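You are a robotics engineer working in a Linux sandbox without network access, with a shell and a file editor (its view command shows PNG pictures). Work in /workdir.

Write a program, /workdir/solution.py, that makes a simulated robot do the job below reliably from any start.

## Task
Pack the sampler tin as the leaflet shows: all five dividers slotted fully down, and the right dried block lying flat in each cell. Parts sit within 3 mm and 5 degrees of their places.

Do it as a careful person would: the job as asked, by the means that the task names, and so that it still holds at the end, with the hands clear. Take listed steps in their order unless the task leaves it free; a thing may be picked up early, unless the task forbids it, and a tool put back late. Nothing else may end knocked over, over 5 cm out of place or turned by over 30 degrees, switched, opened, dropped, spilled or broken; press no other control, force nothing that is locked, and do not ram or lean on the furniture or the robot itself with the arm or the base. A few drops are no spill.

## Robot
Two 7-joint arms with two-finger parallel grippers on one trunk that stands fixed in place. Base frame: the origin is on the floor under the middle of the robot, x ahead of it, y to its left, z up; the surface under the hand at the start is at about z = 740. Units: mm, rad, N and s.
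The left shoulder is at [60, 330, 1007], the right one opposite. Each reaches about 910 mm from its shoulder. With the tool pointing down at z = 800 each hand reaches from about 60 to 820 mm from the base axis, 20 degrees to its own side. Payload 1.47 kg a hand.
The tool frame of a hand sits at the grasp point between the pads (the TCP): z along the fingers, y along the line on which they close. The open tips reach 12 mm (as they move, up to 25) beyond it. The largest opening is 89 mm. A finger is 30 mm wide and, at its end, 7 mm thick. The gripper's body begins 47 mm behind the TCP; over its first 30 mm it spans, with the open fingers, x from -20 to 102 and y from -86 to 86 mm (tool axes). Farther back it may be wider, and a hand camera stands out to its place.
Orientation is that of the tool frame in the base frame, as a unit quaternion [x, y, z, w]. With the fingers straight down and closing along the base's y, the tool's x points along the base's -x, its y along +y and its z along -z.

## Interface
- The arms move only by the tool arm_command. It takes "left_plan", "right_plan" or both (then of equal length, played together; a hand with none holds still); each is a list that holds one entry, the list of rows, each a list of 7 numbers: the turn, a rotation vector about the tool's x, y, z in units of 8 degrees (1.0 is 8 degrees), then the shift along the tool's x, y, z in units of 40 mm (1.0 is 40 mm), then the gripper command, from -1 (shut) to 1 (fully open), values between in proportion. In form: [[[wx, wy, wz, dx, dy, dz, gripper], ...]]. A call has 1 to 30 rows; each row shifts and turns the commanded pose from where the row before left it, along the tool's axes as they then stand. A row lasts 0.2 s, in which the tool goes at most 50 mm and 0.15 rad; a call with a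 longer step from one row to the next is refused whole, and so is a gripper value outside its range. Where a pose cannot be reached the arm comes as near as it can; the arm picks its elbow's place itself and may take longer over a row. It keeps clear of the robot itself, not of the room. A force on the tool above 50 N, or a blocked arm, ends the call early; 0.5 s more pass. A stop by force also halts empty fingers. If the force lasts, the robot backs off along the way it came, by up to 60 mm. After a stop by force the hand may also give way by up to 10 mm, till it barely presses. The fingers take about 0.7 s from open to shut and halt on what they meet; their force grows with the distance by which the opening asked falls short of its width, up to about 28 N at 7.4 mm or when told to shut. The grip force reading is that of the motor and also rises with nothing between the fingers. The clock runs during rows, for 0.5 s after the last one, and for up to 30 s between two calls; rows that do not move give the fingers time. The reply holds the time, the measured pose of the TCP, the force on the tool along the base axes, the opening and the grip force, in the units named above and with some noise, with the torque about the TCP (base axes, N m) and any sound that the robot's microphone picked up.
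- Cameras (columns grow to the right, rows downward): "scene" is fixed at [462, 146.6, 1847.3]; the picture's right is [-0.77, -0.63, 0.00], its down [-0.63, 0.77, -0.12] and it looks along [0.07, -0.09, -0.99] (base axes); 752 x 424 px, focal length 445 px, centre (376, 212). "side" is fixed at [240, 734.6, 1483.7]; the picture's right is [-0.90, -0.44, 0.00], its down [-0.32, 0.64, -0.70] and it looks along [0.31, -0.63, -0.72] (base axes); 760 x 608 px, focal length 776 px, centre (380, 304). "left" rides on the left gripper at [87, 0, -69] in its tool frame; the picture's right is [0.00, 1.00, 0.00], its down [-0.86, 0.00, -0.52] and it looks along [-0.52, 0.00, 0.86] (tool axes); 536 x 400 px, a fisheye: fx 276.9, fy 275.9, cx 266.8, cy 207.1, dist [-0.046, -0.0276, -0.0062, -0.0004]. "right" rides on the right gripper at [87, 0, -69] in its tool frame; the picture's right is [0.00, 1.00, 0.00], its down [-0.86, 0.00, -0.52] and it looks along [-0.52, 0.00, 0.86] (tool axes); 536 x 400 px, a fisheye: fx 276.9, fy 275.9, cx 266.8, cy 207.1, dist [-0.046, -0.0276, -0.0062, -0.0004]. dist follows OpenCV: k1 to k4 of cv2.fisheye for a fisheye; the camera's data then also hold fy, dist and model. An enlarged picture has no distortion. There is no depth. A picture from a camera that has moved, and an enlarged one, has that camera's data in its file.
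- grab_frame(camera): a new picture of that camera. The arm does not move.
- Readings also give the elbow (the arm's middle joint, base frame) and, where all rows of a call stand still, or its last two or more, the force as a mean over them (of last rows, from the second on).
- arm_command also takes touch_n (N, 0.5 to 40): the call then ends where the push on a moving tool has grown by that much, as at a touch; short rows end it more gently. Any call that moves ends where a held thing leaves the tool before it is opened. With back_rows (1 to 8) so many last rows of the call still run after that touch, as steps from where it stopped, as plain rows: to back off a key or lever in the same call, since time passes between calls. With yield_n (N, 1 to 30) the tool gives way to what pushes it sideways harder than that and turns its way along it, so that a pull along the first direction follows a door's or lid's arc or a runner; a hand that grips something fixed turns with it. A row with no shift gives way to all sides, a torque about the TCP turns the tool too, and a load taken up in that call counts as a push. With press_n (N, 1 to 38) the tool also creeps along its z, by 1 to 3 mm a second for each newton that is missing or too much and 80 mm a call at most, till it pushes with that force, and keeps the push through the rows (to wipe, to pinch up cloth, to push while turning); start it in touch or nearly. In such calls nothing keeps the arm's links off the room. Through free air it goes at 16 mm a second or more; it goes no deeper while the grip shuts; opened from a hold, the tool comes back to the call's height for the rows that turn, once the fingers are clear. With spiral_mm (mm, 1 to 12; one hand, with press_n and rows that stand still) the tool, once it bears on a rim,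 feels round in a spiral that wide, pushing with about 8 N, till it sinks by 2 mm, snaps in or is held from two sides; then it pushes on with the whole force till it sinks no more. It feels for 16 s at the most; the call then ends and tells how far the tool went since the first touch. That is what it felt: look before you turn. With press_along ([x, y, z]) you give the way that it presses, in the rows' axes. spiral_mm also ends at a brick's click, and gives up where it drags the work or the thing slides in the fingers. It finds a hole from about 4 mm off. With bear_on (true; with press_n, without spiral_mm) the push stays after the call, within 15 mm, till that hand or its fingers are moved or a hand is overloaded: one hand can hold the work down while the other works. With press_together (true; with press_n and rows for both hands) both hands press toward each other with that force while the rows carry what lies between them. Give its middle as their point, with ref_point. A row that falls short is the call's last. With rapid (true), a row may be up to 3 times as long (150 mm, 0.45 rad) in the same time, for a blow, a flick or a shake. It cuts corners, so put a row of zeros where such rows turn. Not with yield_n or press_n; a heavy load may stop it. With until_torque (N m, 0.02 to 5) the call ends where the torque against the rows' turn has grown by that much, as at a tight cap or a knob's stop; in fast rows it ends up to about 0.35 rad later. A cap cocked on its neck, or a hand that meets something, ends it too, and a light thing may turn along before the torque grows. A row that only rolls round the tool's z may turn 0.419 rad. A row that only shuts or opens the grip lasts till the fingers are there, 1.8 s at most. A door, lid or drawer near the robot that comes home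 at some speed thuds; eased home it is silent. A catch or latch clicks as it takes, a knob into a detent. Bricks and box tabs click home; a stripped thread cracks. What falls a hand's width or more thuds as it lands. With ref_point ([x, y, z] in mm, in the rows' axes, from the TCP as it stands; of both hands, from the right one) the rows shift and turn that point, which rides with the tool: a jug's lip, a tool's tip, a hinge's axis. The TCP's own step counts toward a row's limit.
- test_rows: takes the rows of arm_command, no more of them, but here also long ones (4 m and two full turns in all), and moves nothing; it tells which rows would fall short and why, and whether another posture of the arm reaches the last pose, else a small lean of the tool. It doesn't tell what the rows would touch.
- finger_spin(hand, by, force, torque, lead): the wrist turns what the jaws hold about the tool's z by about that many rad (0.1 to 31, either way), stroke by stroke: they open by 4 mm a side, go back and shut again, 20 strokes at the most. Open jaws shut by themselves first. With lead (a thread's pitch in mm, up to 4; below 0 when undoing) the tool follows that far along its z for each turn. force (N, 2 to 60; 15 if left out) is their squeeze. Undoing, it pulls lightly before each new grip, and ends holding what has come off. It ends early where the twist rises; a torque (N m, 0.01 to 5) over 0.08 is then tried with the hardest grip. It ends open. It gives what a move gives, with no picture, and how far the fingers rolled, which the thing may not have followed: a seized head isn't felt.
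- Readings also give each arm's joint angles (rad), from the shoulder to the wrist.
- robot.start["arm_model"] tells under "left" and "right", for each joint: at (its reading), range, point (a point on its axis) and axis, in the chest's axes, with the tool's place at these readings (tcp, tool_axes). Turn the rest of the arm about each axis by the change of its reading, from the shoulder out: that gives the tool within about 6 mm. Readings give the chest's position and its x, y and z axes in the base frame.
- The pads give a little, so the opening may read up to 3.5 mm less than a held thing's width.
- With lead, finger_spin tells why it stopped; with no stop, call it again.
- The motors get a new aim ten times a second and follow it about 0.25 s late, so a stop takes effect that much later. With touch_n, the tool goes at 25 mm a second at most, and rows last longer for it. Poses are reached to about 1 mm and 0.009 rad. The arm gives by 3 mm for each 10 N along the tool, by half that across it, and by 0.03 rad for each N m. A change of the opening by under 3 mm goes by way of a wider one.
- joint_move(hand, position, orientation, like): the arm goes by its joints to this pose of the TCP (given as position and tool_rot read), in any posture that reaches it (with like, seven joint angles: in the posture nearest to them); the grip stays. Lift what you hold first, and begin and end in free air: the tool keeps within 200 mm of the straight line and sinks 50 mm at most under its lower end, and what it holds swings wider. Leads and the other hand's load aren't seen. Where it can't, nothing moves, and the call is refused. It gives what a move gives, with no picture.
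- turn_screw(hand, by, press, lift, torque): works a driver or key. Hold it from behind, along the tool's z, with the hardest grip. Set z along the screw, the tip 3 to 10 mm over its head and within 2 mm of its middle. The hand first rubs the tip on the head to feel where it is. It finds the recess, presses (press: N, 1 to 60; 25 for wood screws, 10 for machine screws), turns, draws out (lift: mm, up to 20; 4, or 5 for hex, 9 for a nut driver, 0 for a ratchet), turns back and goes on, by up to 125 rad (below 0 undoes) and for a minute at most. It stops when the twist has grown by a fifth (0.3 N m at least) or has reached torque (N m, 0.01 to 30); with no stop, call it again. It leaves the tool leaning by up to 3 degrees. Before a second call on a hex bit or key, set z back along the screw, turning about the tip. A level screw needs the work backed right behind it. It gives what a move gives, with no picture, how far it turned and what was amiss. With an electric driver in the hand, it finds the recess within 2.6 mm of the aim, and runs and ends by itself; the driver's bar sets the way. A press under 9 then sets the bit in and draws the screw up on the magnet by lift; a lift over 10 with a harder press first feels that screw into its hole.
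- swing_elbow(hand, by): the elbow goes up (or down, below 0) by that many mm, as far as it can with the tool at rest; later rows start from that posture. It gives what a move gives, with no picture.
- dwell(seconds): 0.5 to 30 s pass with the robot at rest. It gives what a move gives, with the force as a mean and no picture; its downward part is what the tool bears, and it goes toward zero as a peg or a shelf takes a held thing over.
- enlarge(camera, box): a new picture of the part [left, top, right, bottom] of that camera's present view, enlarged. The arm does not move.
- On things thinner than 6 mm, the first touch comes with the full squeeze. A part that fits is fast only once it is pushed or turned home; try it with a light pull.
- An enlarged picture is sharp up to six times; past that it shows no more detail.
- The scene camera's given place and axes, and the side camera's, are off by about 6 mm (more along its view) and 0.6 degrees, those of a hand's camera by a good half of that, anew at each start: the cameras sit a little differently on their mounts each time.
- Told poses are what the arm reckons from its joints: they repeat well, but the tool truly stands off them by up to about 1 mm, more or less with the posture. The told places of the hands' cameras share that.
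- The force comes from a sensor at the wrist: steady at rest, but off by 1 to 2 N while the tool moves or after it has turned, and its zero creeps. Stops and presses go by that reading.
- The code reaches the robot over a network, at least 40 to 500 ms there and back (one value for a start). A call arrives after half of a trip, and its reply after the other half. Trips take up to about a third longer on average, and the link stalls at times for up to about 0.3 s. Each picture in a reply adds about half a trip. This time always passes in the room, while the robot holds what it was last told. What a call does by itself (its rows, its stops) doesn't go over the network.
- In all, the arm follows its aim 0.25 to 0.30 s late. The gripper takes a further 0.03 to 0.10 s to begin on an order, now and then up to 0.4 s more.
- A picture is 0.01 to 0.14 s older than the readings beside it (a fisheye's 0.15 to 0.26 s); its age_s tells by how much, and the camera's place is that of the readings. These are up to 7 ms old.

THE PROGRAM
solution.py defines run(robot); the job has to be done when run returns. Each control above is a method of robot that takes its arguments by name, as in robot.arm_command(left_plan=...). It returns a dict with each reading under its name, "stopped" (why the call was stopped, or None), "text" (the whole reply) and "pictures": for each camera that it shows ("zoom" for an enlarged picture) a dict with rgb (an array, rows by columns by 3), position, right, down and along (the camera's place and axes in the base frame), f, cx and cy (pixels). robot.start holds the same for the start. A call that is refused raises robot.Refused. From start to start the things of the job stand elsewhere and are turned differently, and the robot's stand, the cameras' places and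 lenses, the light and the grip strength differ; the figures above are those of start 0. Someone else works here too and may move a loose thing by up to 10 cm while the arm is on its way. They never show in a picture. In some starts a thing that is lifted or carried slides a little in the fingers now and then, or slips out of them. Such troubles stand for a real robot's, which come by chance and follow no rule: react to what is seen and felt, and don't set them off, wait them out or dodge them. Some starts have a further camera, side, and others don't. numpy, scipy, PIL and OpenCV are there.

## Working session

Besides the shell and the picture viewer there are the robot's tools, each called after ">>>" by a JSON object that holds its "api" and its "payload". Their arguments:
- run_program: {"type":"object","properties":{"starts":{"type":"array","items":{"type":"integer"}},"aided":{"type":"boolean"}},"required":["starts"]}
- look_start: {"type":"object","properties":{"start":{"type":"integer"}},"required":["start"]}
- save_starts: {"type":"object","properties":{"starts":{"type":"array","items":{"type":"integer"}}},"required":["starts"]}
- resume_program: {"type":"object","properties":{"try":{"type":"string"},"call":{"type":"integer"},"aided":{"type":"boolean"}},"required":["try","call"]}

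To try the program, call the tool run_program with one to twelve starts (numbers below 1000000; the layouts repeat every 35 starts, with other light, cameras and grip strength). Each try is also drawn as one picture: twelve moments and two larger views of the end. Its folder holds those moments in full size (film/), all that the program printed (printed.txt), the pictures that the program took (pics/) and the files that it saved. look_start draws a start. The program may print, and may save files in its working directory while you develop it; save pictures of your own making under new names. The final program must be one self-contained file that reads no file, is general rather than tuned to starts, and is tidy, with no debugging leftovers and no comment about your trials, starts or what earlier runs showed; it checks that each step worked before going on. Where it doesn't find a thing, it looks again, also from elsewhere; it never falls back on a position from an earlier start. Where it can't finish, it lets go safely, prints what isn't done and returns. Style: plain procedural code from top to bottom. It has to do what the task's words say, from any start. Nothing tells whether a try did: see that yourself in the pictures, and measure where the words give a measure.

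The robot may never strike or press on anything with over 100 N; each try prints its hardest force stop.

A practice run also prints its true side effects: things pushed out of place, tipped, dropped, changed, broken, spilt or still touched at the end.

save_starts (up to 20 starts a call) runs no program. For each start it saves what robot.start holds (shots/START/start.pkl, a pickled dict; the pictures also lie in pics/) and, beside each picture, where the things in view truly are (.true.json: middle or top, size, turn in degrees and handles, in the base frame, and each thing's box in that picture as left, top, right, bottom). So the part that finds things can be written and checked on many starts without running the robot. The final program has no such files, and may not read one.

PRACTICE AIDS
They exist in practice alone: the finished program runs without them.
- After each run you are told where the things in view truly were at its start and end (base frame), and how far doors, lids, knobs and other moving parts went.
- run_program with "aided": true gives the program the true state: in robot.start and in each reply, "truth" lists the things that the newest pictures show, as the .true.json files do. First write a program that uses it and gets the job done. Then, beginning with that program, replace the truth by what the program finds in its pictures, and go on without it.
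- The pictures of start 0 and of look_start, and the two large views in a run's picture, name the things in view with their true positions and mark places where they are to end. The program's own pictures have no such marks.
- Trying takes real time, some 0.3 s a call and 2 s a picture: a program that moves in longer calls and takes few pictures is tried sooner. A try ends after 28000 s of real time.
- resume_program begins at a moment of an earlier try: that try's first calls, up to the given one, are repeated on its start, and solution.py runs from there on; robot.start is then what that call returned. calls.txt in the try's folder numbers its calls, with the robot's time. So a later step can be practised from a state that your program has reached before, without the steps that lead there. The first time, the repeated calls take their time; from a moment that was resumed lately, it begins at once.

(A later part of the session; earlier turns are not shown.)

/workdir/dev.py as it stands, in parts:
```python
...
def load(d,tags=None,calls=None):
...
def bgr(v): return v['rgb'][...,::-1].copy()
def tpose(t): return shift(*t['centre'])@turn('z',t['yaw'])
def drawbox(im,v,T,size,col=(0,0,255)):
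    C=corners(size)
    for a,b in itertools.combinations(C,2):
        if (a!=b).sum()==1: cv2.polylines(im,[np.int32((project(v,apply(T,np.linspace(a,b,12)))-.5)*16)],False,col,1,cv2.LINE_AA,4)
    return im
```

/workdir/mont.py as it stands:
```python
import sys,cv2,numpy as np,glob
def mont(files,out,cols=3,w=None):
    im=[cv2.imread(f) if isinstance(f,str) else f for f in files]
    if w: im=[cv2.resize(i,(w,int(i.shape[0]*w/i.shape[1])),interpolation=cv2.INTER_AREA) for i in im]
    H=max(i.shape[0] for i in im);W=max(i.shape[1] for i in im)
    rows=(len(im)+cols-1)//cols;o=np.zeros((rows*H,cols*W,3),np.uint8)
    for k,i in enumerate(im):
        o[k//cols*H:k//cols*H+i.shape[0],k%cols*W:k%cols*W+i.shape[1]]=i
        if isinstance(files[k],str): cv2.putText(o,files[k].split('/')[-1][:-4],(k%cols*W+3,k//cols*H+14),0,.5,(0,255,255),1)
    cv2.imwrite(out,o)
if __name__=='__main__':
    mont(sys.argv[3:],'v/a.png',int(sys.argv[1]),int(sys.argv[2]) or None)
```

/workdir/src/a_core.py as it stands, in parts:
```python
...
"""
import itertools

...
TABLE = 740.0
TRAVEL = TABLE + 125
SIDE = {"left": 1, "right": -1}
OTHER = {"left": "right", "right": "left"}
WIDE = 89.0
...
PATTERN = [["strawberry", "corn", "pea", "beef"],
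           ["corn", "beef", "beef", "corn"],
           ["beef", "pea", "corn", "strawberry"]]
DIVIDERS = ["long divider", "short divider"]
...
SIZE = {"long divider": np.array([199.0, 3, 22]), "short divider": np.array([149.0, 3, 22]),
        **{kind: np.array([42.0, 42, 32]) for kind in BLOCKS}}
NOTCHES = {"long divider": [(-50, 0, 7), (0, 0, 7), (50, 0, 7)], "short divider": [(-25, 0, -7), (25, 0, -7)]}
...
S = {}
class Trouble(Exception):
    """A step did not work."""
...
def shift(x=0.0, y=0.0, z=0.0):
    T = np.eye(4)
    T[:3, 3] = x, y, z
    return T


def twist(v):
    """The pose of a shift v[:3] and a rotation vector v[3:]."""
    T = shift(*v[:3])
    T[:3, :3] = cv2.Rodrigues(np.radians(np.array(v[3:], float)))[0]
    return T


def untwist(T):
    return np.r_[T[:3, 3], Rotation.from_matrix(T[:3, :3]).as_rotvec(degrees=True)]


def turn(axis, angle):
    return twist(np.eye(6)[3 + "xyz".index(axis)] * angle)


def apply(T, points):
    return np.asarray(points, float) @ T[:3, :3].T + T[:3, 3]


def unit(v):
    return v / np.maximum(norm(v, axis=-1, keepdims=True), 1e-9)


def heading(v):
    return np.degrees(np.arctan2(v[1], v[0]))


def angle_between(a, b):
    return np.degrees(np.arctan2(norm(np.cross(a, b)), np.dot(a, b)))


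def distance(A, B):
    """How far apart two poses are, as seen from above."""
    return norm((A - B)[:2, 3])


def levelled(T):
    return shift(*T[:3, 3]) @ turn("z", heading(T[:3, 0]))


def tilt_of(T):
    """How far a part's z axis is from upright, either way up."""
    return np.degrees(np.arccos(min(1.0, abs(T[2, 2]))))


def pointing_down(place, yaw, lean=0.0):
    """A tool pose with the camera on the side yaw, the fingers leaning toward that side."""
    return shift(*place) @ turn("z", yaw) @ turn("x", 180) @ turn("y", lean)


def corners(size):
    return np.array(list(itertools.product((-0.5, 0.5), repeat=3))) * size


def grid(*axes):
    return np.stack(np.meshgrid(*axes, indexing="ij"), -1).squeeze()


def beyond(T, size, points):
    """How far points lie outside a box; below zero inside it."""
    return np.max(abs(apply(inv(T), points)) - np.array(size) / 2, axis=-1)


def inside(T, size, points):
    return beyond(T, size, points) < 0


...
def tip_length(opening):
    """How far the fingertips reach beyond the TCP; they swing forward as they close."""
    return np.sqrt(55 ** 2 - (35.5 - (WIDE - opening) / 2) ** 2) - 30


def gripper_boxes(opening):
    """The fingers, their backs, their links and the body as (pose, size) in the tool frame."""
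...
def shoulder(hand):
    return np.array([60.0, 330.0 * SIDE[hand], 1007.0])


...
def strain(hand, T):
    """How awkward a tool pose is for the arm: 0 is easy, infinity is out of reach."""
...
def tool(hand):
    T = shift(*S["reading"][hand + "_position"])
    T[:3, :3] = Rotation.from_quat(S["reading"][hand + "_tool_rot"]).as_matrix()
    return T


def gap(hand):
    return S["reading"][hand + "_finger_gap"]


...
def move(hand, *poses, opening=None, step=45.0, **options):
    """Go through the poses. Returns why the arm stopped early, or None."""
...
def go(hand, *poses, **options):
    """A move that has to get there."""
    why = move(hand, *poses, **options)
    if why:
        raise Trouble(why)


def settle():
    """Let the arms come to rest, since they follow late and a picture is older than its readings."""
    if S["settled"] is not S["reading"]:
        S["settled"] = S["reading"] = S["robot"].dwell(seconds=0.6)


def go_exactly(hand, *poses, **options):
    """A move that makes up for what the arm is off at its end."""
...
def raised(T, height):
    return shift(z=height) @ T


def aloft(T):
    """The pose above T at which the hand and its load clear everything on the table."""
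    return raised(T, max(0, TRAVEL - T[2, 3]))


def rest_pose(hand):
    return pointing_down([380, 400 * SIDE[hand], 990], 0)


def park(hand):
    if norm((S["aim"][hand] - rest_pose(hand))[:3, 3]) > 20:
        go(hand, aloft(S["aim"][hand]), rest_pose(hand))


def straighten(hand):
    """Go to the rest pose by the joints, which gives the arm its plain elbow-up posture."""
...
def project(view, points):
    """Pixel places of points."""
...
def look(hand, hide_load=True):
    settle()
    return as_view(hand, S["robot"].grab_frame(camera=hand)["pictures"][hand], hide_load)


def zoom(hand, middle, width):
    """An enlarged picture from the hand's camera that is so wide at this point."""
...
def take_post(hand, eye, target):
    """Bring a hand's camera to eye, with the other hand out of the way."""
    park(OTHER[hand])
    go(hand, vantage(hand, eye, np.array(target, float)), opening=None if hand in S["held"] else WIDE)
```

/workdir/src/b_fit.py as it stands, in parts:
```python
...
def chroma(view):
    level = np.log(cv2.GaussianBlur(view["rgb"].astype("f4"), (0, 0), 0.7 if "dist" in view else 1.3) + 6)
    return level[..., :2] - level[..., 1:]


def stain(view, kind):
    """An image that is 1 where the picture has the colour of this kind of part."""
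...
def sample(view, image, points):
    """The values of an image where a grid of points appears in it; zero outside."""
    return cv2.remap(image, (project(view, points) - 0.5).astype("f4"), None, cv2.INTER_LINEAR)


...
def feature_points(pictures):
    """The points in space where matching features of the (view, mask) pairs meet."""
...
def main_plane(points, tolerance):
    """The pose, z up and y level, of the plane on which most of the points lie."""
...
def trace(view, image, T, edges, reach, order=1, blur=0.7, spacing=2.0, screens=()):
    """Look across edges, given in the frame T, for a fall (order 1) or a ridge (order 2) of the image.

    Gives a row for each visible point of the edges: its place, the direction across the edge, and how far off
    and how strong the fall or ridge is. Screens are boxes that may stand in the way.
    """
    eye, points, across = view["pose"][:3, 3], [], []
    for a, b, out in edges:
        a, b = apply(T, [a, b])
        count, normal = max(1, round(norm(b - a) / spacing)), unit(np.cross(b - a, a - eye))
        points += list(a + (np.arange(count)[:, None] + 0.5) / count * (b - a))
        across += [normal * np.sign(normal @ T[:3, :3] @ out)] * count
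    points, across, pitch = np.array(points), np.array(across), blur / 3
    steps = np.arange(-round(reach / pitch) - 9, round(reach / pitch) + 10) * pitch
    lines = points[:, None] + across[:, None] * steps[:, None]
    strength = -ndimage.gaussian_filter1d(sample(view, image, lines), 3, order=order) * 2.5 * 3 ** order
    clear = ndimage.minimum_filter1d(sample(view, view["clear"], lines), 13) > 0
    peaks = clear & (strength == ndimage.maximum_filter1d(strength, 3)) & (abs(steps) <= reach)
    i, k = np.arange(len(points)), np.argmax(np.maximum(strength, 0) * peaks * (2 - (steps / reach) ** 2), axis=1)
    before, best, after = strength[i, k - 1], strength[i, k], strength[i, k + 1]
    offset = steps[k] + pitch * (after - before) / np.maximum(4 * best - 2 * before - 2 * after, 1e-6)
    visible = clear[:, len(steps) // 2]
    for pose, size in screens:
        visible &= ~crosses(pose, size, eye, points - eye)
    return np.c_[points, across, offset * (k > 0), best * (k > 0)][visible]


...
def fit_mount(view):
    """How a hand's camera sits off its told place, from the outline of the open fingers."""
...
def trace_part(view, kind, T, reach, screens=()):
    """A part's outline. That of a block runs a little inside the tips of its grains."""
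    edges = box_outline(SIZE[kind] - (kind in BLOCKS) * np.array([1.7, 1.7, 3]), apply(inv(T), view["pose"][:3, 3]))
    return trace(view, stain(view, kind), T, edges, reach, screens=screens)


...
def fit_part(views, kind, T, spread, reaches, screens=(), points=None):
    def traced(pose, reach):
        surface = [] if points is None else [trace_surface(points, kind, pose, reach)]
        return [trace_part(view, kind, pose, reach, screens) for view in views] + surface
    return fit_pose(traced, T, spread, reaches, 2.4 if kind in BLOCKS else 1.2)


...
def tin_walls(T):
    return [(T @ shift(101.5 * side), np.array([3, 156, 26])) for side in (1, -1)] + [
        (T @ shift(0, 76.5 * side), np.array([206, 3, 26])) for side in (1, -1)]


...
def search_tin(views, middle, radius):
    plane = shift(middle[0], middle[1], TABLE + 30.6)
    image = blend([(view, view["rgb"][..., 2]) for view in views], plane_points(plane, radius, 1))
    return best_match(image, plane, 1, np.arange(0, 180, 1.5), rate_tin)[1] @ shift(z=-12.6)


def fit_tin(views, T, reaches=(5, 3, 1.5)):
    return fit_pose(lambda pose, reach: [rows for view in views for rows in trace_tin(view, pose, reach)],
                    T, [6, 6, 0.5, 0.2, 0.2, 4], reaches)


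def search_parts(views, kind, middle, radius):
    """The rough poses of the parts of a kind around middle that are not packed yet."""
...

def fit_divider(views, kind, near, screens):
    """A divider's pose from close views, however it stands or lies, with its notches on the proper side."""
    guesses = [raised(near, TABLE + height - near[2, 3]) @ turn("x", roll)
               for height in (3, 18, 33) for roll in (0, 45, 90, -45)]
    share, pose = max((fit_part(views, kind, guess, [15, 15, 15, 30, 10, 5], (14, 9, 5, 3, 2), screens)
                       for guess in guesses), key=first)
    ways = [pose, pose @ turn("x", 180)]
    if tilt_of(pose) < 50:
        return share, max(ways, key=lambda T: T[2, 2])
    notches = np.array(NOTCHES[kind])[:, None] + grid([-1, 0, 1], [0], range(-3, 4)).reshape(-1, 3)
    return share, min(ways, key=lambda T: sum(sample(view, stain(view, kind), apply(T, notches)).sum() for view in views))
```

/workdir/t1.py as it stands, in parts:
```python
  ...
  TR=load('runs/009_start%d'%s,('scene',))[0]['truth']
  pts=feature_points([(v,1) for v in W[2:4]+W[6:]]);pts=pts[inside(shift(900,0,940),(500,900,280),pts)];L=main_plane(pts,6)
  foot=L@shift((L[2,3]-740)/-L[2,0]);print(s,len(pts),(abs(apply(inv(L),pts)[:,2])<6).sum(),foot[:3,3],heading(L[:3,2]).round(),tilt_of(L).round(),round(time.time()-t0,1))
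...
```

```bash
cd /workdir && sed -i 's/W\[2:4\]+W\[6:\]\]);pts=pts\[inside(shift(900,0,940),(500,900,280),pts)\]/W[2:4]+W[6:]+load("runs\/009_start%d"%s,("tin",))[::4]]);pts=pts[inside(shift(1030,0,900),(500,900,290),pts)]/' t1.py; python t1.py;  python - <<'E'
import pickle,glob,numpy as np
G=[]
for f in glob.glob('/workdir/runs/00[5-7]*/log.pkl'):
    for n,k,r in pickle.load(open(f,'rb')):
        for h in ('left','right'):
            if h+'_plan' in k: G.append((round((k[h+'_plan'][0][-1][6]+1)*44.5,1),r[h+'_finger_gap'],r[h+'_finger_force']))
G=np.array(G)
for a in np.unique(G[:,0]): print(a,np.percentile(G[G[:,0]==a,1:],(0,1,10,50,90,100),axis=0).T.round(1).tolist())
E
```

```text
1 90 78 [848.62  92.72 740.  ] 178.0 59.0 1.2
   long  2 [1, 1]   short 3 [1, 2, 2]   beef 4 [1, 1, 1, 1]   pea 2 [71, 77]   corn 4 [1, 1, 1, 1]   straw 2 [1, 1]8.7
    long  0.76 [-0.24  0.76  0.99  0.27  0.2   0.18] 0 0.8
    short 0.73 [-0.3  -0.62 -1.13 -9.02  0.32  0.28] 0 0.8
    beef 1.0 tilt 0.1 [-0.72  0.15 -0.15] 0.1 0 0.9
    beef 1.0 tilt 31.8 [-0.35  0.6   0.01] 1.2 32 1.0
    stra 0.98 tilt 1.4 [-0.77  0.2  -0.43] -0.3 0 1.0
    corn 0.99 tilt 1.9 [-0.64  0.18 -0.24] 0.6 0 1.0
2 153 149 [799.98 -48.42 740.  ] 174.0 60.0 1.2
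   long  2 [2, 1]   short 3 [2, 1, 0]   beef 4 [3, 1, 0, 1]   pea 2 [73, 72]   corn 4 [3, 1, 0, 0]   straw 2 [1, 0]7.1
    long  0.7 [-2.24 -0.71  0.51  3.71  0.08  0.37] 0 0.9
    short 0.71 [ 2.41 -1.84 -1.16 -7.73  0.42  0.4 ] 0 0.9
9 293 246 [807.86  39.19 740.  ] 177.0 60.0 1.5
   long  2 [2, 1]   short 3 [2, 2, 3]   beef 4 [1, 1, 0, 1]   pea 2 [72, 82]   corn 4 [1, 1, 1, 1]   straw 2 [1, 1]8.9
    long  0.8 [-0.02  0.09  0.2  -0.42 -0.14  0.14] 0 0.7
    short 0.73 [ 0.32 -1.03 -2.32 -7.86  0.2   0.05] 0 0.6
14 142 107 [814.83 133.75 740.  ] 180.0 60.0 1.0
   long  2 [2, 1]   short 3 [3, 1, 2]   beef 4 [1, 3, 1, 1]   pea 2 [69, 81]   corn 4 [1, 2, 1, 2]   straw 2 [1, 1]7.9
    long  0.71 [-0.21  2.12  0.29  6.33  0.06  0.31] 0 0.8
    short 0.71 [ 1.27  2.36 -3.37  8.52  2.8   0.7 ] 0 0.7
15 255 242 [795.24 144.92 740.  ] 178.0 59.0 1.8
   long  2 [0, 0]   short 3 [1, 0, 1]   beef 4 [1, 1, 1, 1]   pea 2 [76, 73]   corn 4 [3, 1, 1, 1]   straw 2 [1, 1]8.0
    long  0.72 [ 1.24 -1.36 -0.36 -4.81  0.01 -0.3 ] 0 1.0
    short 0.72 [ 0.31  2.32 -3.18 15.5  -0.   -0.2 ] 0 1.0
    beef 1.0 tilt 0.8 [-0.15 -0.3   0.09] -0.1 0 1.2
    beef 1.0 tilt 0.4 [-0.17 -0.22  0.12] -0.2 0 1.0
    stra 0.96 tilt 1.3 [-0.44 -0.16  0.38] -0.1 0 0.8
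    corn 0.98 tilt 30.4 [-0.3  -0.75  1.44] 7.8 31 1.0
    corn 0.99 tilt 1.9 [ 0.15 -0.32  0.  ] 1.1 0 0.9
17 113 103 [853.3   71.75 740.  ] 177.0 58.0 1.4
   long  2 [0, 1]   short 3 [3, 1, 2]   beef 4 [0, 0, 0, 0]   pea 2 [70, 71]   corn 4 [1, 1, 1, 0]   straw 2 [1, 1]8.1
    long  0.69 [-2.15  0.55  0.87  2.19 -0.05 -0.31] 0 0.8
    short 0.73 [ 0.72 -1.69 -1.61 -9.18  0.03 -0.32] 0 0.7
0.0 [[0.0, 0.0, 2.7, 2.8, 3.0, 3.3], [14.7, 15.7, 19.0, 24.6, 25.5, 25.9]]
20.0 [[19.9, 19.9, 19.9, 20.0, 20.0, 20.1], [0.0, 0.0, 0.0, 0.1, 0.1, 0.2]]
30.0 [[29.5, 29.5, 29.6, 30.0, 30.1, 30.4], [0.0, 0.0, 0.0, 0.1, 0.1, 0.2]]
39.5 [[38.9, 39.2, 40.0, 41.0, 42.0, 42.2], [0.0, 0.0, 0.0, 3.5, 7.2, 10.1]]
48.0 [[47.5, 47.5, 47.5, 47.7, 48.1, 49.3], [0.0, 0.0, 0.0, 0.1, 0.1, 1.1]]
62.0 [[61.4, 61.4, 61.4, 61.9, 62.2, 63.7], [0.0, 0.0, 0.0, 0.1, 0.1, 2.3]]
89.0 [[88.7, 88.7, 88.7, 88.8, 88.9, 88.9], [0.0, 0.0, 0.0, 0.1, 0.1, 0.2]]
```

```bash
cd /workdir && cat > t1.py <<'E'
from dev import *
o=[]
for s in (15,):
  D=load('runs/009_start%d'%s,('div',));TR=load('runs/009_start%d'%s,('scene',))[0]['truth']
  for k,W,t in zip(DIVIDERS,(D[:2],D[2:]),(TR[1],TR[5])):
    for v in W:
      P=tpose(t);uv=project(v,apply(P,corners(SIZE[k])));a=np.maximum(uv.min(0)-12,0).astype(int);b=(uv.max(0)+12).astype(int)
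      im=bgr(v);m=im//2+np.uint8(stain(v,k)*120)[...,None]
      big=lambda x:cv2.resize(x[a[1]:b[1],a[0]:b[0]],None,fx=2.5,fy=2.5,interpolation=cv2.INTER_NEAREST)
      o+=[big(im),big(drawbox(m,v,P,SIZE[k]))]
mont(o,'v/a.png',2)
E
python t1.py; python - <<'E'
import pickle,glob,numpy as np
for f in sorted(glob.glob('/workdir/runs/007*/log.pkl'))[:5]:
    o=[];cur=[]
    for n,k,r in pickle.load(open(f,'rb')):
        if 'right_plan' in k:
            if abs((k['right_plan'][0][-1][6]+1)*44.5-39.5)<.1: cur.append((r['right_finger_gap'],r['right_finger_force']))
            elif cur: o.append('%.1f/%.0f %.1f/%.0f'%(*cur[0],*cur[-1]));cur=[]
    print(f[-16:-8],' | '.join(o))
E
```

```text
_start35 40.8/6 40.8/5 | 41.2/4 41.2/4 | 40.8/5 40.8/6 | 41.2/4 41.2/4 | 42.0/8 42.0/8 | 42.0/8 42.0/8 | 42.0/8 42.0/8 | 42.0/8 42.0/8 | 40.8/3 40.8/2 | 40.8/4 40.8/4
_start38 41.2/3 41.2/3 | 40.9/5 40.9/5 | 41.2/4 41.2/3 | 41.2/4 40.9/5 | 41.9/6 41.9/5 | 41.9/6 41.9/5 | 41.9/6 41.9/6 | 41.9/6 41.9/5 | 40.9/2 40.9/2 | 40.9/2 40.9/3
_start40 40.9/5 40.9/5 | 40.2/0 39.2/0 | 41.3/4 41.3/5 | 40.9/6 40.9/6 | 42.0/8 42.0/8 | 42.0/8 42.0/8 | 42.0/8 42.0/8 | 42.0/10 42.0/10 | 40.2/4 40.2/4 | 40.2/3 40.2/4
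_start41 40.7/5 40.7/4 | 41.1/3 41.1/3 | 41.1/4 41.1/4 | 40.0/0 40.0/0 | 42.2/4 38.9/0 | 42.2/6 42.2/6 | 42.2/5 42.2/4 | 42.2/4 42.2/4 | 40.7/2 40.7/2 | 40.7/2 40.7/2
_start42 41.3/4 41.3/4 | 41.3/3 41.3/3 | 41.3/4 41.3/4 | 41.3/3 41.3/3 | 42.0/6 42.0/5 | 42.0/4 42.0/5 | 42.0/5 42.0/4 | 42.0/4 42.0/4 | 40.8/3 40.8/2 | 40.8/2 40.8/2
```

View /workdir/v/a.png

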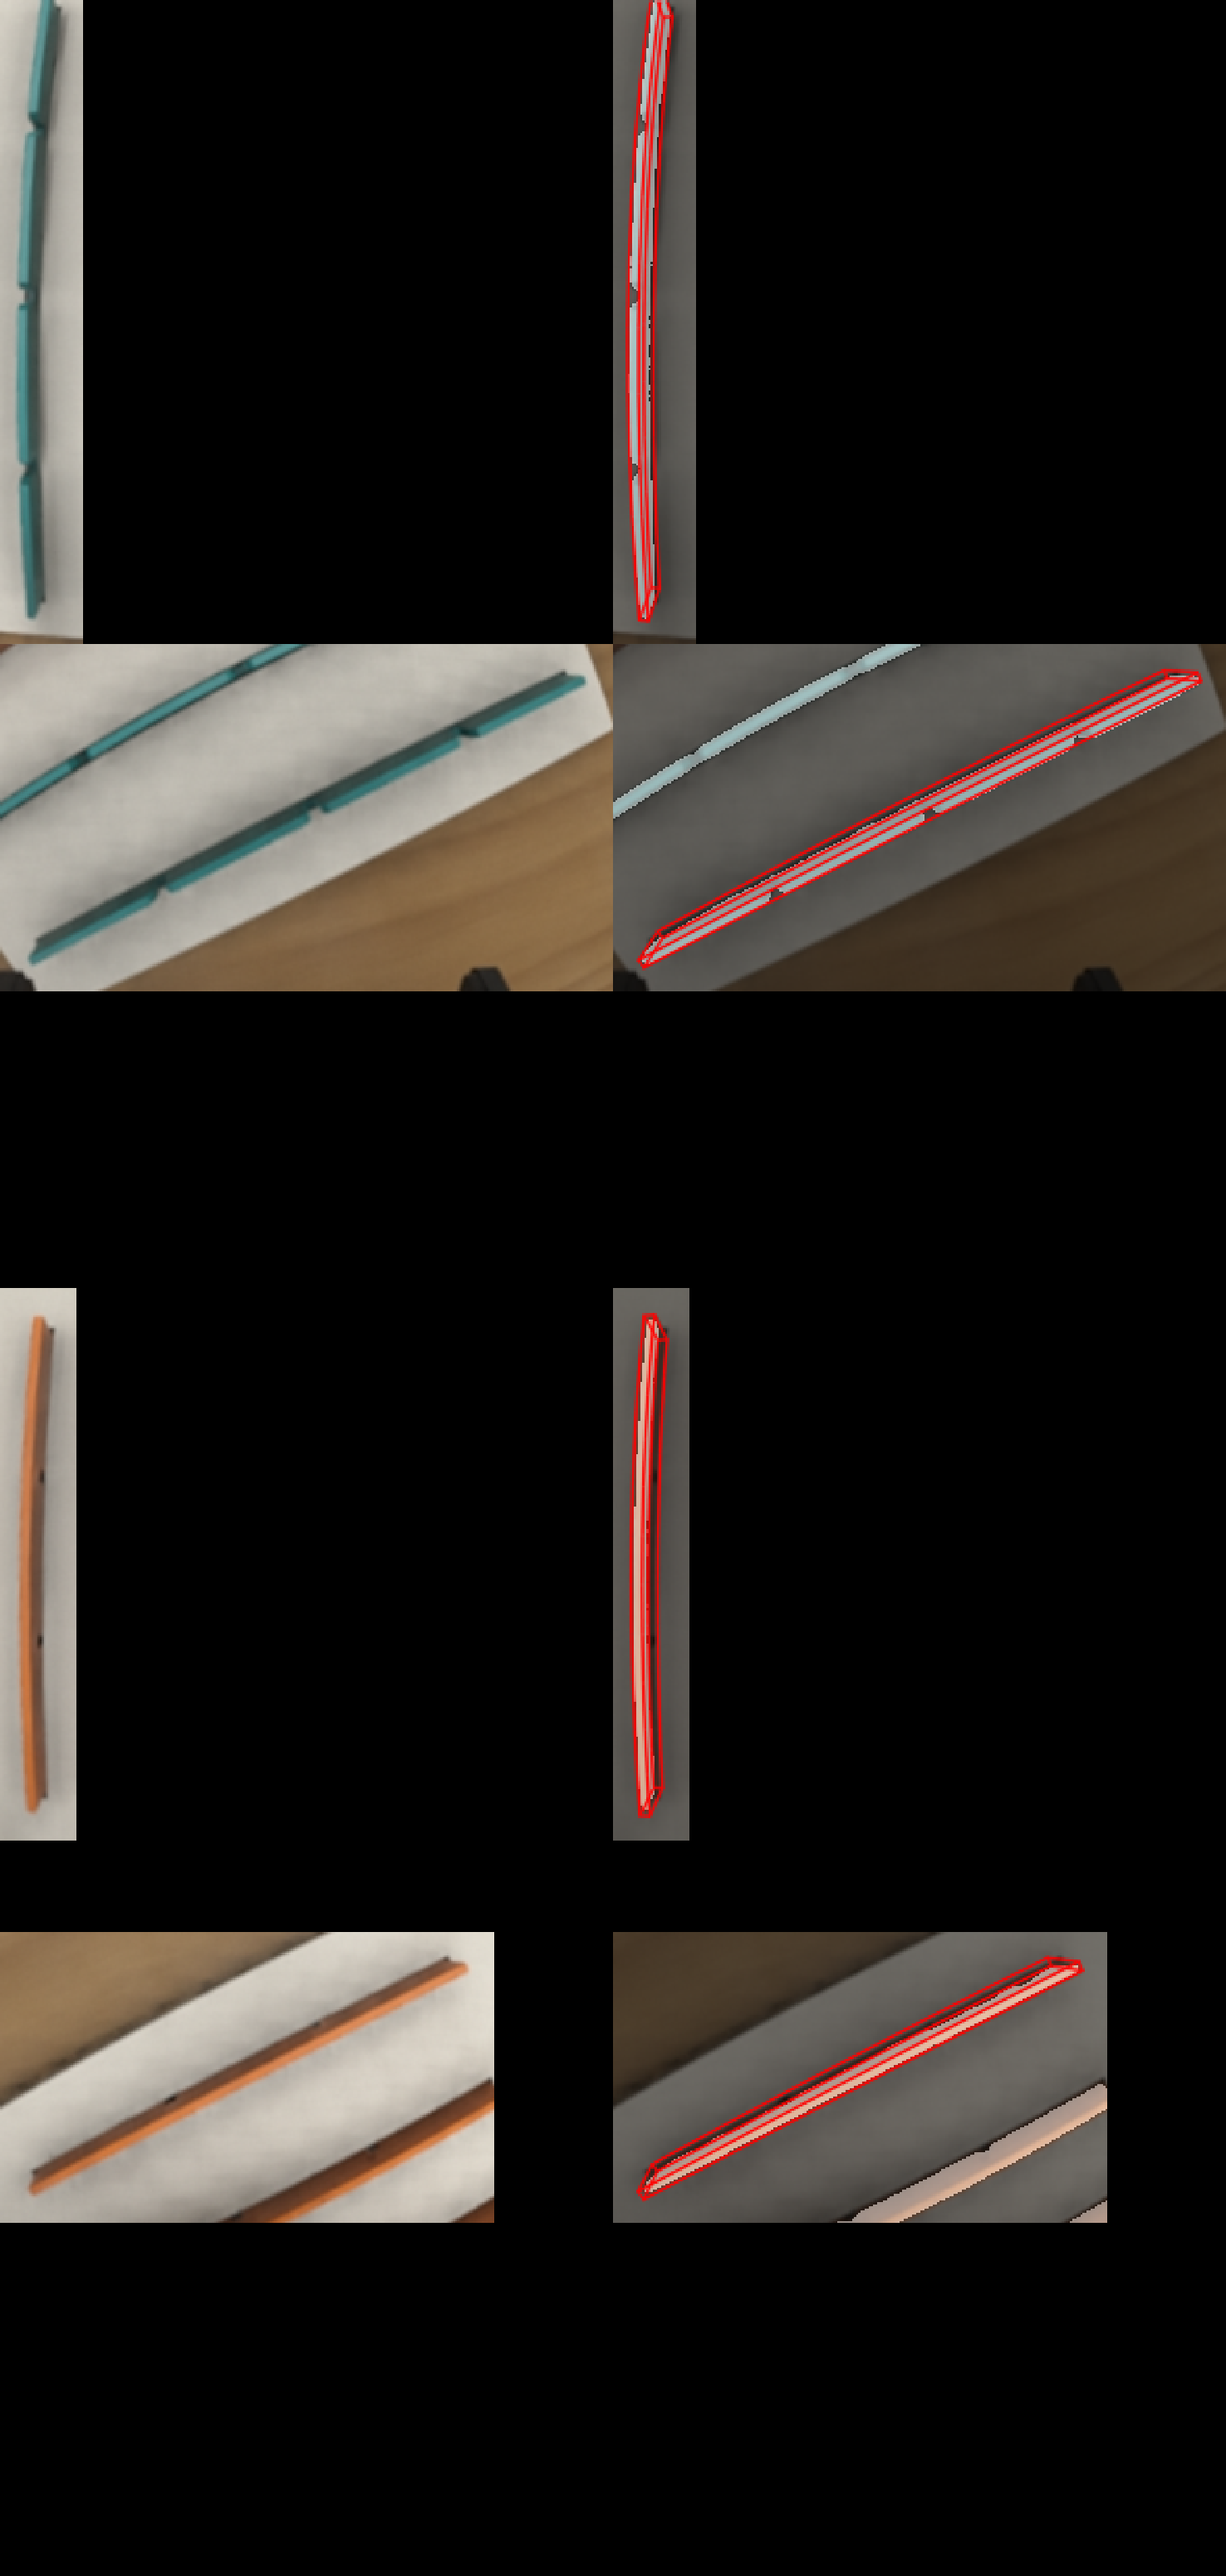

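```bash
cd /workdir && python - <<'E'
s=open('src/b_fit.py').read()
s=s.replace('''    """A part's outline. That of a block runs a little inside the tips of its grains."""
''','''    """A part's outline: a little inside the tips of a block's grains; of a standing divider, only the top."""
''').replace('''    return trace(view, stain(view, kind), T, edges, reach, screens=screens)''','''    if kind in DIVIDERS and tilt_of(T) < 25:
        edges = [edge for edge in edges if edge[2][2] * T[2, 2] > 0]
    return trace(view, stain(view, kind), T, edges, reach, screens=screens)''').replace('max(1, round(norm(b - a) / spacing))','max(4, round(norm(b - a) / spacing))')
s=s[:s.index('def fit_divider')]+'''def fit_divider(views, kind, near, screens):
    """A divider's pose from close views: lying, with its notches on the proper side, or else standing."""
    guesses = [raised(near, TABLE + height - near[2, 3]) @ turn("x", roll) for height in (3, 18, 33) for roll in (55, 90, 125)]
    share, pose = max((fit_part(views, kind, guess, [15, 15, 15, 20, 10, 5], (14, 9, 5, 3, 2), screens)
                       for guess in guesses), key=lambda fit: fit[0] * (tilt_of(fit[1]) > 30))
    if share < 0.7 or tilt_of(pose) < 30:
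        return fit_part(views, kind, near, [8, 8, 8, 0.01, 5, 3], (10, 6, 3, 2), screens)
    notches = np.array(NOTCHES[kind])[:, None] + grid([-1, 0, 1], [0], range(-3, 4)).reshape(-1, 3)
    return share, min(pose, pose @ turn("x", 180),
                      key=lambda T: sum(sample(view, stain(view, kind), apply(T, notches)).sum() for view in views))
'''
open('src/b_fit.py','w').write(s)
E
cat > src/c_find.py <<'E'


# ---------------------------------------------------------------- finding the things

def calibrate(hand):
    """Look at the open fingers over the bare table, for the camera's true place and its colour cast."""
    for x, y in ((510, 330), (460, 400), (460, 240)):
        go(hand, pointing_down([x, y * SIDE[hand], TRAVEL], 0, 20), opening=WIDE)
        view = look(hand)
        share, mount = fit_mount(view)
        if share > 0.8:
            S["mount"][hand], S["wood"][hand] = mount, np.median(chroma(view)[200:330, 190:340], axis=(0, 1))
            return
    raise Trouble(f"the {hand} camera does not show the fingers")


def viewer(T):
    """The hand that is to look at a place: the nearer one, or rather the one that is already at work."""
    return min(SIDE, key=lambda hand: distance(T, shift(*shoulder(hand))) + 220 * parked(hand))


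def find_leaflet():
    """The space in and behind the leaflet, from the features of its print that stand high above the table."""
    views = []
    for y in (170, 50, -70, 280):
        take_post("left", (600, y, TABLE + 310), (780, y, TABLE))
        views.append((look("left"), 1))
        points = feature_points(views)
        points = points[inside(shift(1000, 50, TABLE + 190), (500, 800, 250), points)]
        if len(points) > 40:
            return [(main_plane(points, 6) @ shift(z=-200), np.array([700, 640, 400]))]
    return []


def measure_tin(hand, guess):
    take_post(hand, guess[:3, 3] + [0, 0, 230], guess[:3, 3])
    views = [look(hand)]
    share, pose = fit_tin(views, guess)
    if share < 0.7:
        share, pose = fit_tin(views, search_tin(views, guess[:2, 3], 260))
    if share < 0.6:
        raise Trouble("the tin was not found")
    S["tin"] = pose if pose[:3, 0] @ S["tin"][:3, 0] > 0 else pose @ turn("z", 180)


def track_tin(hand, views):
    """Bring the tin's pose up to date from these views, or look for it anew. Tells whether the views did."""
    share, pose = fit_tin(views, S["tin"])
    if share > 0.6:
        S["tin"] = pose
    else:
        measure_tin(hand, S["tin"])
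    return share > 0.6


def survey(spread=0):
    """Look over the whole table for the tin and the loose parts. With spread, from other places."""
    views = []
    for hand in ("right", "left"):
        for x, y in ((590 - spread, 380), (670, 260 + spread / 2), (560 - spread, 170), (650, 60 - spread)):
            take_post(hand, (x, y * SIDE[hand], TABLE + 340), (x, y * SIDE[hand], TABLE))
            views.append(look(hand))
    measure_tin("left", S["tin"] if S["packed"] else search_tin(views, (620, 50), 340))
    S["loose"] = [(kind, pose) for kind in SIZE for pose in search_parts(views, kind, (590, 40), 640)]


def misses_near(T, radius):
    return sum(distance(T, miss) < radius and angle_between(T[:3, 0], miss[:3, 0]) < 15 for miss in S["misses"])


def choose(kind):
    """The loose part to take next: one that lies on the tin, else the nearest that has not given trouble."""
    poses = [pose for name, pose in S["loose"] if name == kind]
    if not poses:
        raise Trouble(f"no loose {kind} was found")
    return min(poses, key=lambda pose: pose[0, 3] - 400 * on_tin(pose) + 150 * misses_near(pose, 25))


def on_tin(T):
    return inside(S["tin"], (226, 176, 200), T[:3, 3])


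def inspect(kind, guess):
    """The exact pose of the part at or near guess, from close views."""
    block = kind in BLOCKS
    offsets = [(20, 35, 185), (20, -35, 185), (-40, 0, 185)] if block else [(0, 70, 185), (0, -70, 185)]
    S["loose"] = [(name, pose) for name, pose in S["loose"] if pose is not guess]
    for _ in range(3):
        hand, guess, wide, close = viewer(guess), levelled(guess), [], []
        for eye in guess[:3, 3] + offsets if block else apply(guess, offsets):
            take_post(hand, eye, guess[:3, 3])
            wide.append(look(hand))
            close.append(zoom(hand, guess[:3, 3], 100) if block else wide[-1])
        if on_tin(guess):
            track_tin(hand, wide)
        near = min(search_parts(wide, kind, guess[:2, 3], 150 if block else 220),
                   key=lambda pose: distance(pose, guess), default=None)
        if near is None:
            break
        if distance(near, guess) < 20 and (block or abs(near[:3, 0] @ guess[:3, 0]) > 0.9):
            screens = tin_walls(S["tin"]) + [(S["tin"] @ place, SIZE[name]) for name, place in S["packed"]]
            share, pose = (fit_block if block else fit_divider)(close, kind, near, screens)
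            if share > 0.6:
                S["loose"] = [(name, other) for name, other in S["loose"] if name != kind or distance(other, pose) > 20]
                return pose
        guess = near
    S["misses"].append(guess)
    raise Trouble(f"the {kind} is not where it was")
E
cat > src/d_handle.py <<'E'


# ---------------------------------------------------------------- choosing grips

def grip_at(frame, height, lean, width):
    """The tool pose whose fingertips, this far apart, are at a height above the origin of frame."""
    return frame @ pointing_down([0, 0, height], 0, lean) @ shift(z=-tip_length(width))


def block_grips(most_lean):
    """Grips by the top 10 mm, which stand out of a cell; steeper ones, to turn a block over, go to its middle."""
    grips = []
    for flip, yaw, lean in itertools.product((0, 180), range(0, 360, 90), range(-most_lean, most_lean + 1, 5)):
        height = 6 + 8 * abs(np.sin(np.radians(lean))) if abs(lean) < 30 else 2
        grips.append(((lean / 15) ** 2, grip_at(turn("x", flip) @ turn("z", yaw), height, lean, 42)))
    return grips


def face_grips(offsets=range(-50, 51, 25)):
    """Grips on the two faces of a divider, from its top."""
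    return [((lean / 12) ** 2 + (offset / 35) ** 2,
             grip_at(turn("z", yaw) @ shift(offset), 14 * abs(np.sin(np.radians(lean))), lean, 3))
            for yaw, offset, lean in itertools.product((0, 180), offsets, range(-20, 21, 5))]


def edge_grips(offsets):
    """Grips on the two long edges of a divider that lies flat."""
    return [(0, grip_at(turn("x", roll) @ turn("z", yaw) @ shift(offset), -1, 0, 22))
            for roll, yaw, offset in itertools.product((90, -90), (0, 180), offsets)]


def with_play(T, rolls):
    """A standing divider has a little play in its groove or slot, which helps at the end of the arm's reach."""
    return [((roll / 2.5) ** 2, T @ shift(z=-8) @ turn("x", roll) @ shift(z=8)) for roll in rolls]


def goals_in_tin(kind, place):
    """The poses, with their costs, at which a part may be let go. Beside others, a block glides down the last bit."""
    T = S["tin"] @ place
    if kind in DIVIDERS:
        return [goal for yaw in (0, 180) for goal in with_play(T @ turn("z", yaw), range(-4, 5, 2))]
    return [(height / 8, raised(T, height) @ turn("z", yaw)) for yaw in range(0, 360, 90) for height in (2, 5, 12, 14, 16)]


def obstacles():
    parts = S["loose"] + [(kind, S["tin"] @ place) for kind, place in S["packed"]]
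    return [(pose, SIZE[kind]) for kind, pose in parts] + tin_walls(S["tin"]) + S["leaflet"]


def goals_on_table(kind):
    """Poses on the free table between the arms, where either hand can take a part up again."""
    lying = shift(z=17) if kind in BLOCKS else shift(z=2.5) @ turn("x", 90)
    poses = [shift(x, y, TABLE) @ turn("z", yaw) @ lying @ turn("z", flip)
             for x, y, yaw, flip in itertools.product((420, 360), (-70, 0, 70), range(0, 360, 30), (0, 180))]
    spots = grid(*[np.linspace(-0.5, 0.5, count) for count in (9, 2, 2)]) * SIZE[kind]
    room = [min(beyond(*box, apply(pose, spots)).min() for box in obstacles()) for pose in poses]
    return [(60 / free + abs(pose[1, 3]) / 100, pose) for free, pose in zip(room, poses) if free > 20]


@functools.lru_cache
def gripper_points(opening):
    """Points all over the gripper, its camera and the box on its other side."""
    boxes = gripper_boxes(opening) + [(shift(95, 0, -95), (50, 70, 80)), (shift(-70, 0, -185), (60, 60, 70))]
    return np.vstack([apply(pose, grid(*[np.linspace(-0.5, 0.5, count) for count in (7, 3, 4)]) * size).reshape(-1, 3)
                      for pose, size in boxes])


def easiest(hand, poses, grip, opening, boxes):
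    """The total cost and the pose, out of a part's (cost, pose) pairs, at which this grip comes easiest."""
    best = (np.inf, None)
    for cost, pose in sorted(poses, key=first):
        T = pose @ grip
        cost += strain(hand, T) + strain(hand, aloft(T)) / 4 if cost < best[0] and T[2, 2] < -0.48 else np.inf
        if cost < best[0]:
            points = apply(T, gripper_points(opening))
            room = min([points[:, 2].min() - TABLE + 2] + [beyond(*box, points).min() for box in boxes])
            cost += (1 / (1 + room) if room > 0.3 else 30 - 10 * room) + 4 * misses_near(T, 10)
            best = min(best, (cost, pose), key=first)
    return best


def plan_carry(starts, grips, goals, width, hands=tuple(SIDE)):
    """The easiest way to take a part from one of its starts to one of its goals in a single grip."""
    best, boxes = {"cost": np.inf}, obstacles()
    for (cost, grip), hand in itertools.product(sorted(grips, key=first), hands):
        taking, start = easiest(hand, starts, grip, width + 18, boxes) if cost < best["cost"] else (np.inf, None)
        cost += taking + 0.3 * parked(hand)
        if cost < best["cost"]:
            putting, goal = easiest(hand, goals, grip, width + 6, boxes)
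            if cost + putting < best["cost"]:
                best = {"cost": cost + putting, "hand": hand, "grip": grip, "start": start, "goal": goal, "width": width}
    return best


# ---------------------------------------------------------------- handling the parts

def holding(hand):
    return gap(hand) > 1.2 and S["reading"][hand + "_finger_force"] > 0.8


def backed(T, length):
    """The pose from which the fingers slide onto a part: as nearly above T as their pads allow."""
    return shift(*length * unit([0, 0, 1] - T[2, 1] * T[:3, 1])) @ T


def close_on(kind, plan):
    """Shut the fingers on a part, lightly on a block, which would crumble."""
    hand = plan["hand"]
    for opening in (48, 39.5) if kind in BLOCKS else (plan["width"] + 6, 0):
        go(hand, opening=opening)
    settle()
    if not holding(hand) or abs(gap(hand) - plan["width"]) > 4:
        raise Trouble(f"the {kind} was not gripped")
    off = untwist(inv(tool(hand)) @ plan["start"] @ plan["grip"]) * [1, 0, 1, 0, 1, 0]
    S["held"][hand] = kind, twist(off) @ inv(plan["grip"])


def pick_up(kind, pose, plan):
    hand, T = plan["hand"], plan["start"] @ plan["grip"]
    near, flat = backed(T, 26), plan["width"] == 22
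    park(OTHER[hand])
    go_exactly(hand, aloft(near), near, opening=plan["width"] + 18)
    share, seen = fit_part([look(hand)], kind, pose, [2, 2, 2, 1, 1, 1], (5, 3))
    if share < 0.35 or distance(seen, pose) > 4:
        raise Trouble(f"the {kind} has moved")
    touched = move(hand, backed(T, -2 * flat), step=2 if flat else 5, touch_n=5)
    if touched and tool(hand)[2, 3] > T[2, 3] + 4:
        S["misses"].append(T)
        raise Trouble(f"the fingers met something beside the {kind}")
    if touched:
        go(hand, raised(S["aim"][hand], 1))
    close_on(kind, plan)
    S["source"] = S["aim"][hand]
    go(hand, raised(T, 20), step=8)
    go(hand, aloft(T), step=20)
    if not holding(hand):
        raise Trouble(f"the {kind} slipped out")


def let_go(hand):
    """Open just enough and draw the fingers away."""
    S["held"].pop(hand, None)
    move(hand, opening=gap(hand) + (6.5 if gap(hand) > 30 else 12))
    settle()
    move(hand, backed(S["aim"][hand], 20), step=8)
    move(hand, aloft(S["aim"][hand]))


def set_down(hand, T):
    go(hand, aloft(S["aim"][hand]), aloft(T), raised(T, 25))
    move(hand, raised(T, -1), step=3, touch_n=5)
    let_go(hand)


def put_in(hand, place):
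    """Lower the held part into its place in the tin, looking at the tin last thing before."""
    kind, load = S["held"][hand]
    for _ in range(5):
        cost, goal = easiest(hand, goals_in_tin(kind, place), inv(load), 48 if kind in BLOCKS else 9, obstacles())
        if cost > 100:
            break
        goal = inv(S["tin"]) @ goal @ inv(load)
        go(hand, aloft(S["aim"][hand]), aloft(S["tin"] @ goal))
        if not track_tin(hand, [look(hand)]):
            continue
        T = S["tin"] @ goal
        go_exactly(hand, raised(T, 30 if kind in DIVIDERS else 36), step=20)
        if not holding(hand):
            raise Trouble(f"the {kind} slipped out")
        if kind in BLOCKS:
            move(hand, T, step=5, touch_n=4)
        elif move(hand, raised(T, -3), step=3, touch_n=8) and tool(hand)[2, 3] > T[2, 3] + 2 and holding(hand):
            move(hand, *[S["aim"][hand]] * 5, press_n=10, spiral_mm=3)
            S["aim"][hand] = tool(hand)
        if tool(hand)[2, 3] < T[2, 3] + 7:
            return let_go(hand)
    raise Trouble(f"the {kind} does not go in")


def stand_up(kind, pose, place):
    """One hand takes a fallen divider by its edges and offers it to the other, which takes it by its faces."""
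    ways = []
    for giver, yaw, roll in itertools.product(SIDE, (0, 180), (-45, 45)):
        offer = shift(450, 0, TRAVEL + 20) @ turn("z", yaw) @ turn("x", roll)
        if offer[1, 2] * SIDE[giver] < 0:
            give = plan_carry([(0, pose)], edge_grips((-42, 42)), [(0, offer)], 22, [giver])
            take = plan_carry([(0, offer)], face_grips([0]), goals_in_tin(kind, place), 3, [OTHER[giver]])
            ways.append((give["cost"] + take["cost"], give, take))
    cost, give, take = min(ways, key=first)
    if cost > 30:
        return relay(kind, pose, edge_grips(range(-60, 61, 20)))
    pick_up(kind, pose, give)
    offered, taken = give["goal"] @ inv(S["held"][give["hand"]][1]), take["start"] @ take["grip"]
    go_exactly(give["hand"], offered)
    go_exactly(take["hand"], taken @ shift(z=-100), taken @ shift(z=-30), opening=30)
    go(take["hand"], taken, step=5, touch_n=6)
    close_on(kind, take)
    del S["held"][give["hand"]]
    go(give["hand"], opening=40)
    go(give["hand"], offered @ shift(z=-100), step=15)
    park(give["hand"])
    put_in(take["hand"], place)
    return S["tin"] @ place


def relay(kind, pose, grips):
    """Lay a part flat on the free table, for a better grip or for the other hand."""
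    plan = plan_carry([(0, pose)], grips, goals_on_table(kind), 42 if kind in BLOCKS else 22)
    if plan["cost"] > 120:
        S["misses"].append(levelled(pose))
        raise Trouble(f"the {kind} cannot be gripped")
    pick_up(kind, pose, plan)
    set_down(plan["hand"], plan["goal"] @ plan["grip"])
    return plan["goal"]


def carry(kind, pose, place):
    """Bring a part into its place, or a step nearer to it. Returns where it should now be."""
    if kind in BLOCKS:
        pose = levelled(pose) if tilt_of(pose) < 4 else pose
        plan = plan_carry([(0, pose)], block_grips(20), goals_in_tin(kind, place), 42)
        if plan["cost"] > 25:
            return relay(kind, pose, block_grips(60))
    elif tilt_of(pose) > 30:
        return stand_up(kind, pose, place)
    else:
        pose = levelled(pose) if tilt_of(pose) < 1.5 else pose
        plan = plan_carry(with_play(pose, range(-9, 10, 3)), face_grips(), goals_in_tin(kind, place), 3)
        if plan["cost"] > 120:
            raise Trouble(f"the {kind} cannot be gripped")
    pick_up(kind, pose, plan)
    put_in(plan["hand"], place)
    return S["tin"] @ place
E
cat > src/e_main.py <<'E'


# ---------------------------------------------------------------- the job

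def steps():
    """The parts in the leaflet's order, each with its place in the frame of the tin."""
    dividers = [("long divider", shift(0, y, 2)) for y in (25, -25)] + [
        ("short divider", shift(x, 0, 2) @ turn("z", 90)) for x in (0, 50, -50)]
    return dividers + [(kind, shift(50.2 * (column - 1.5), 50.3 * (1 - row), 7))
                       for kind in BLOCKS for row in range(3) for column in range(4) if PATTERN[row][column] == kind]


def misfit(kind, pose, place):
    """The shift and the turn by which a part is off its place."""
    turns = itertools.product((0, 180), range(0, 360, 90)) if kind in BLOCKS else ((0, 0), (0, 180))
    return min((untwist(inv(S["tin"] @ place) @ pose @ turn("x", flip) @ turn("z", yaw)) for flip, yaw in turns),
               key=lambda error: norm(error[3:]))


def seated(kind, error):
    if kind in BLOCKS:
        return norm(error[:2]) < 5 and abs(error[2]) < 3 and norm(error[3:5]) < 6
    return norm(error[:2]) < 2.8 and error[2] + SIZE[kind][0] / 2 * abs(np.radians(error[4])) < 2.5 and norm(error[3:]) < 4


def clear_hands():
    """Put back whatever is held, and bring both arms to rest."""
    for hand in SIDE:
        try:
            if hand in S["held"] and holding(hand):
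                set_down(hand, S["source"])
        except Trouble as trouble:
            print(f"could not put a part back: {trouble}")
        if not parked(hand):
            let_go(hand)
            straighten(hand)


def pack(kind, place):
    """Get one part of a kind into a place, and see that it sits there."""
    guess, failures = None, 0
    for _ in range(14):
        try:
            if failures and guess is None:
                survey(45 * ((failures - 1) % 3))
            pose = inspect(kind, choose(kind) if guess is None else guess)
            if seated(kind, misfit(kind, pose, place)):
                S["packed"].append((kind, place))
                return
            guess = carry(kind, pose, place)
        except Trouble as trouble:
            print(f"trying again: {trouble}")
            guess, failures = None, failures + 1
            clear_hands()
    raise Trouble(f"a {kind} could not be packed")


def run(robot):
    S.update(robot=robot, reading=robot.start, settled=None, mount={}, wood={}, held={},
             tin=np.eye(4), leaflet=[], loose=[], packed=[], misses=[])
    S.update(aim={hand: tool(hand) for hand in SIDE}, opening={hand: WIDE for hand in SIDE})
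    try:
        for hand in SIDE:
            straighten(hand)
            calibrate(hand)
        S["leaflet"] = find_leaflet()
        survey()
        for kind, place in steps():
            pack(kind, place)
    except Trouble as trouble:
        print(f"not finished: {trouble}")
    clear_hands()
E
python - <<'E'
s=open('/workdir/src/a_core.py').read()
s=s.replace('''def park(hand):
    if norm((S["aim"][hand] - rest_pose(hand))[:3, 3]) > 20:''','''def parked(hand):
    return norm((S["aim"][hand] - rest_pose(hand))[:3, 3]) < 20


def park(hand):
    if not parked(hand):''').replace('import itertools','import functools\nimport itertools')
open('/workdir/src/a_core.py','w').write(s)
E
cat > src/z_dev.py <<'E'


class _Rec:
    def __init__(s, robot): s.robot = robot; s.start = robot.start; s.Refused = robot.Refused; s.log = []; s.tag = ''; s.truth = []
    def __getattr__(s, n):
        def f(**k):
            r = getattr(s.robot, n)(**k)
            e = dict(r)
            e['pictures'] = {c: {**p, 'rgb': cv2.imencode('.png', p['rgb'])[1]} for c, p in r.get('pictures', {}).items()}
            if e['pictures']: e['state'] = dict(tin=S['tin'], packed=list(S['packed']), held=dict(S['held']), leaflet=S['leaflet'], loose=list(S['loose']))
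            s.log.append((n, k, e, s.tag))
            if 'truth' in r: s.truth = r['truth']
            if r.get('stopped'): print('      !', len(s.log), s.tag, r['stopped'][:60], *[(r[h + '_position'][2], r[h + '_contact_force'][2]) for h in SIDE if h + '_plan' in k])
            for key in r:
                if 'out of reach' in key: print('   !!', len(s.log), s.tag, key[:25], r[key])
            return r
        return f


def _true(kind, T):
    ts = [t for t in S['robot'].truth or [] if kind in t['name']]
    if not ts: return ''
    t = min(ts, key=lambda t: norm(t['centre'] - T[:3, 3])); m = 90 if kind in BLOCKS else 180
    return 'ERR %s %.1f tilt %.1f/%d' % (T[:3, 3] - t['centre'], (heading(T[:3, 0]) - t['yaw'] + m / 2) % m - m / 2, tilt_of(T), t['tilt'])


def _wrap(name, before=None, after=None, tag=True):
    f = globals().get(name)
    if f is None: return
    def g(*a, **k):
        R = S['robot']; old = R.tag
        if tag: R.tag = name
        if before: print('%4d %4d' % (len(R.log), S['reading']['t']), name, *before(*a))
        try: r = f(*a, **k)
        finally: R.tag = old
        if after: print('%4d %4d' % (len(R.log), S['reading']['t']), name, *after(r, *a))
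        return r
    globals()[name] = g


_wrap('calibrate'); _wrap('inspect'); _wrap('put_in'); _wrap('measure_tin'); _wrap('set_down'); _wrap('let_go'); _wrap('review')
_wrap('fit_mount', None, lambda r, v: (round(r[0], 2), untwist(r[1])), False)
_wrap('find_leaflet', None, lambda r: [(b[0][:3, 3], round(tilt_of(b[0]))) for b in r])
_wrap('survey', None, lambda r, *a: [sum(n == k for n, _ in S['loose']) for k in SIZE])
_wrap('fit_tin', None, lambda r, v, T, *a: (S['robot'].tag, round(r[0], 2), untwist(inv(T) @ r[1])[[0, 1, 5]], _true('tin', r[1])), False)
for _n in ('fit_block', 'fit_divider'): _wrap(_n, None, lambda r, v, k, *a: (k, round(r[0], 2), r[1][:3, 3], _true(k, r[1])), False)
_wrap('pick_up', lambda k, P, p: (k, p['hand'], 'cost', round(p['cost'], 1), 'lean', round(tilt_of(p['grip'])), 'off', round(apply(p['grip'], [0, 0, 24])[0]), 'tilt', round(tilt_of(p['start'] @ p['grip']))))
_wrap('close_on', None, lambda r, k, p: (gap(p['hand']), S['reading'][p['hand'] + '_finger_force']), False)
_wrap('relay', lambda *a: ()); _wrap('stand_up', lambda *a: ()); _wrap('nudge', lambda *a: ()); _wrap('tamp', lambda *a: ())
_seated = seated
def seated(kind, e, *a):
    r = _seated(kind, e, *a)
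    if norm(e[:2]) < 40: print('          SEATED' if r else '          UNSEATED', kind, e)
    return r


_run = run
def run(robot):
    import contextlib, pickle, traceback
    robot = _Rec(robot); S['robot'] = robot; np.set_printoptions(precision=1, suppress=True, linewidth=200)
    with open('log.txt', 'w', buffering=1) as f, contextlib.redirect_stdout(f):
        try: _run(robot)
        except Exception: print(traceback.format_exc()); raise
        finally: pickle.dump(robot.log, open('log.pkl', 'wb'))
E
cat > build.sh <<'E'
#!/bin/bash
# build.sh [dev [extra.py]]
cd /workdir; cat src/[a-y]_*.py > solution.py
if [ -n "$1" ]; then cat $2 src/z_dev.py < /dev/null >> solution.py; fi
python -m py_compile solution.py && wc -l solution.py
E
chmod +x build.sh; ./build.sh dev; df -h /workdir | tail -1; du -sh runs
```

```text
1105 solution.py
/dev/vda        252G  2.3G   79G   3% /
799M	runs
```

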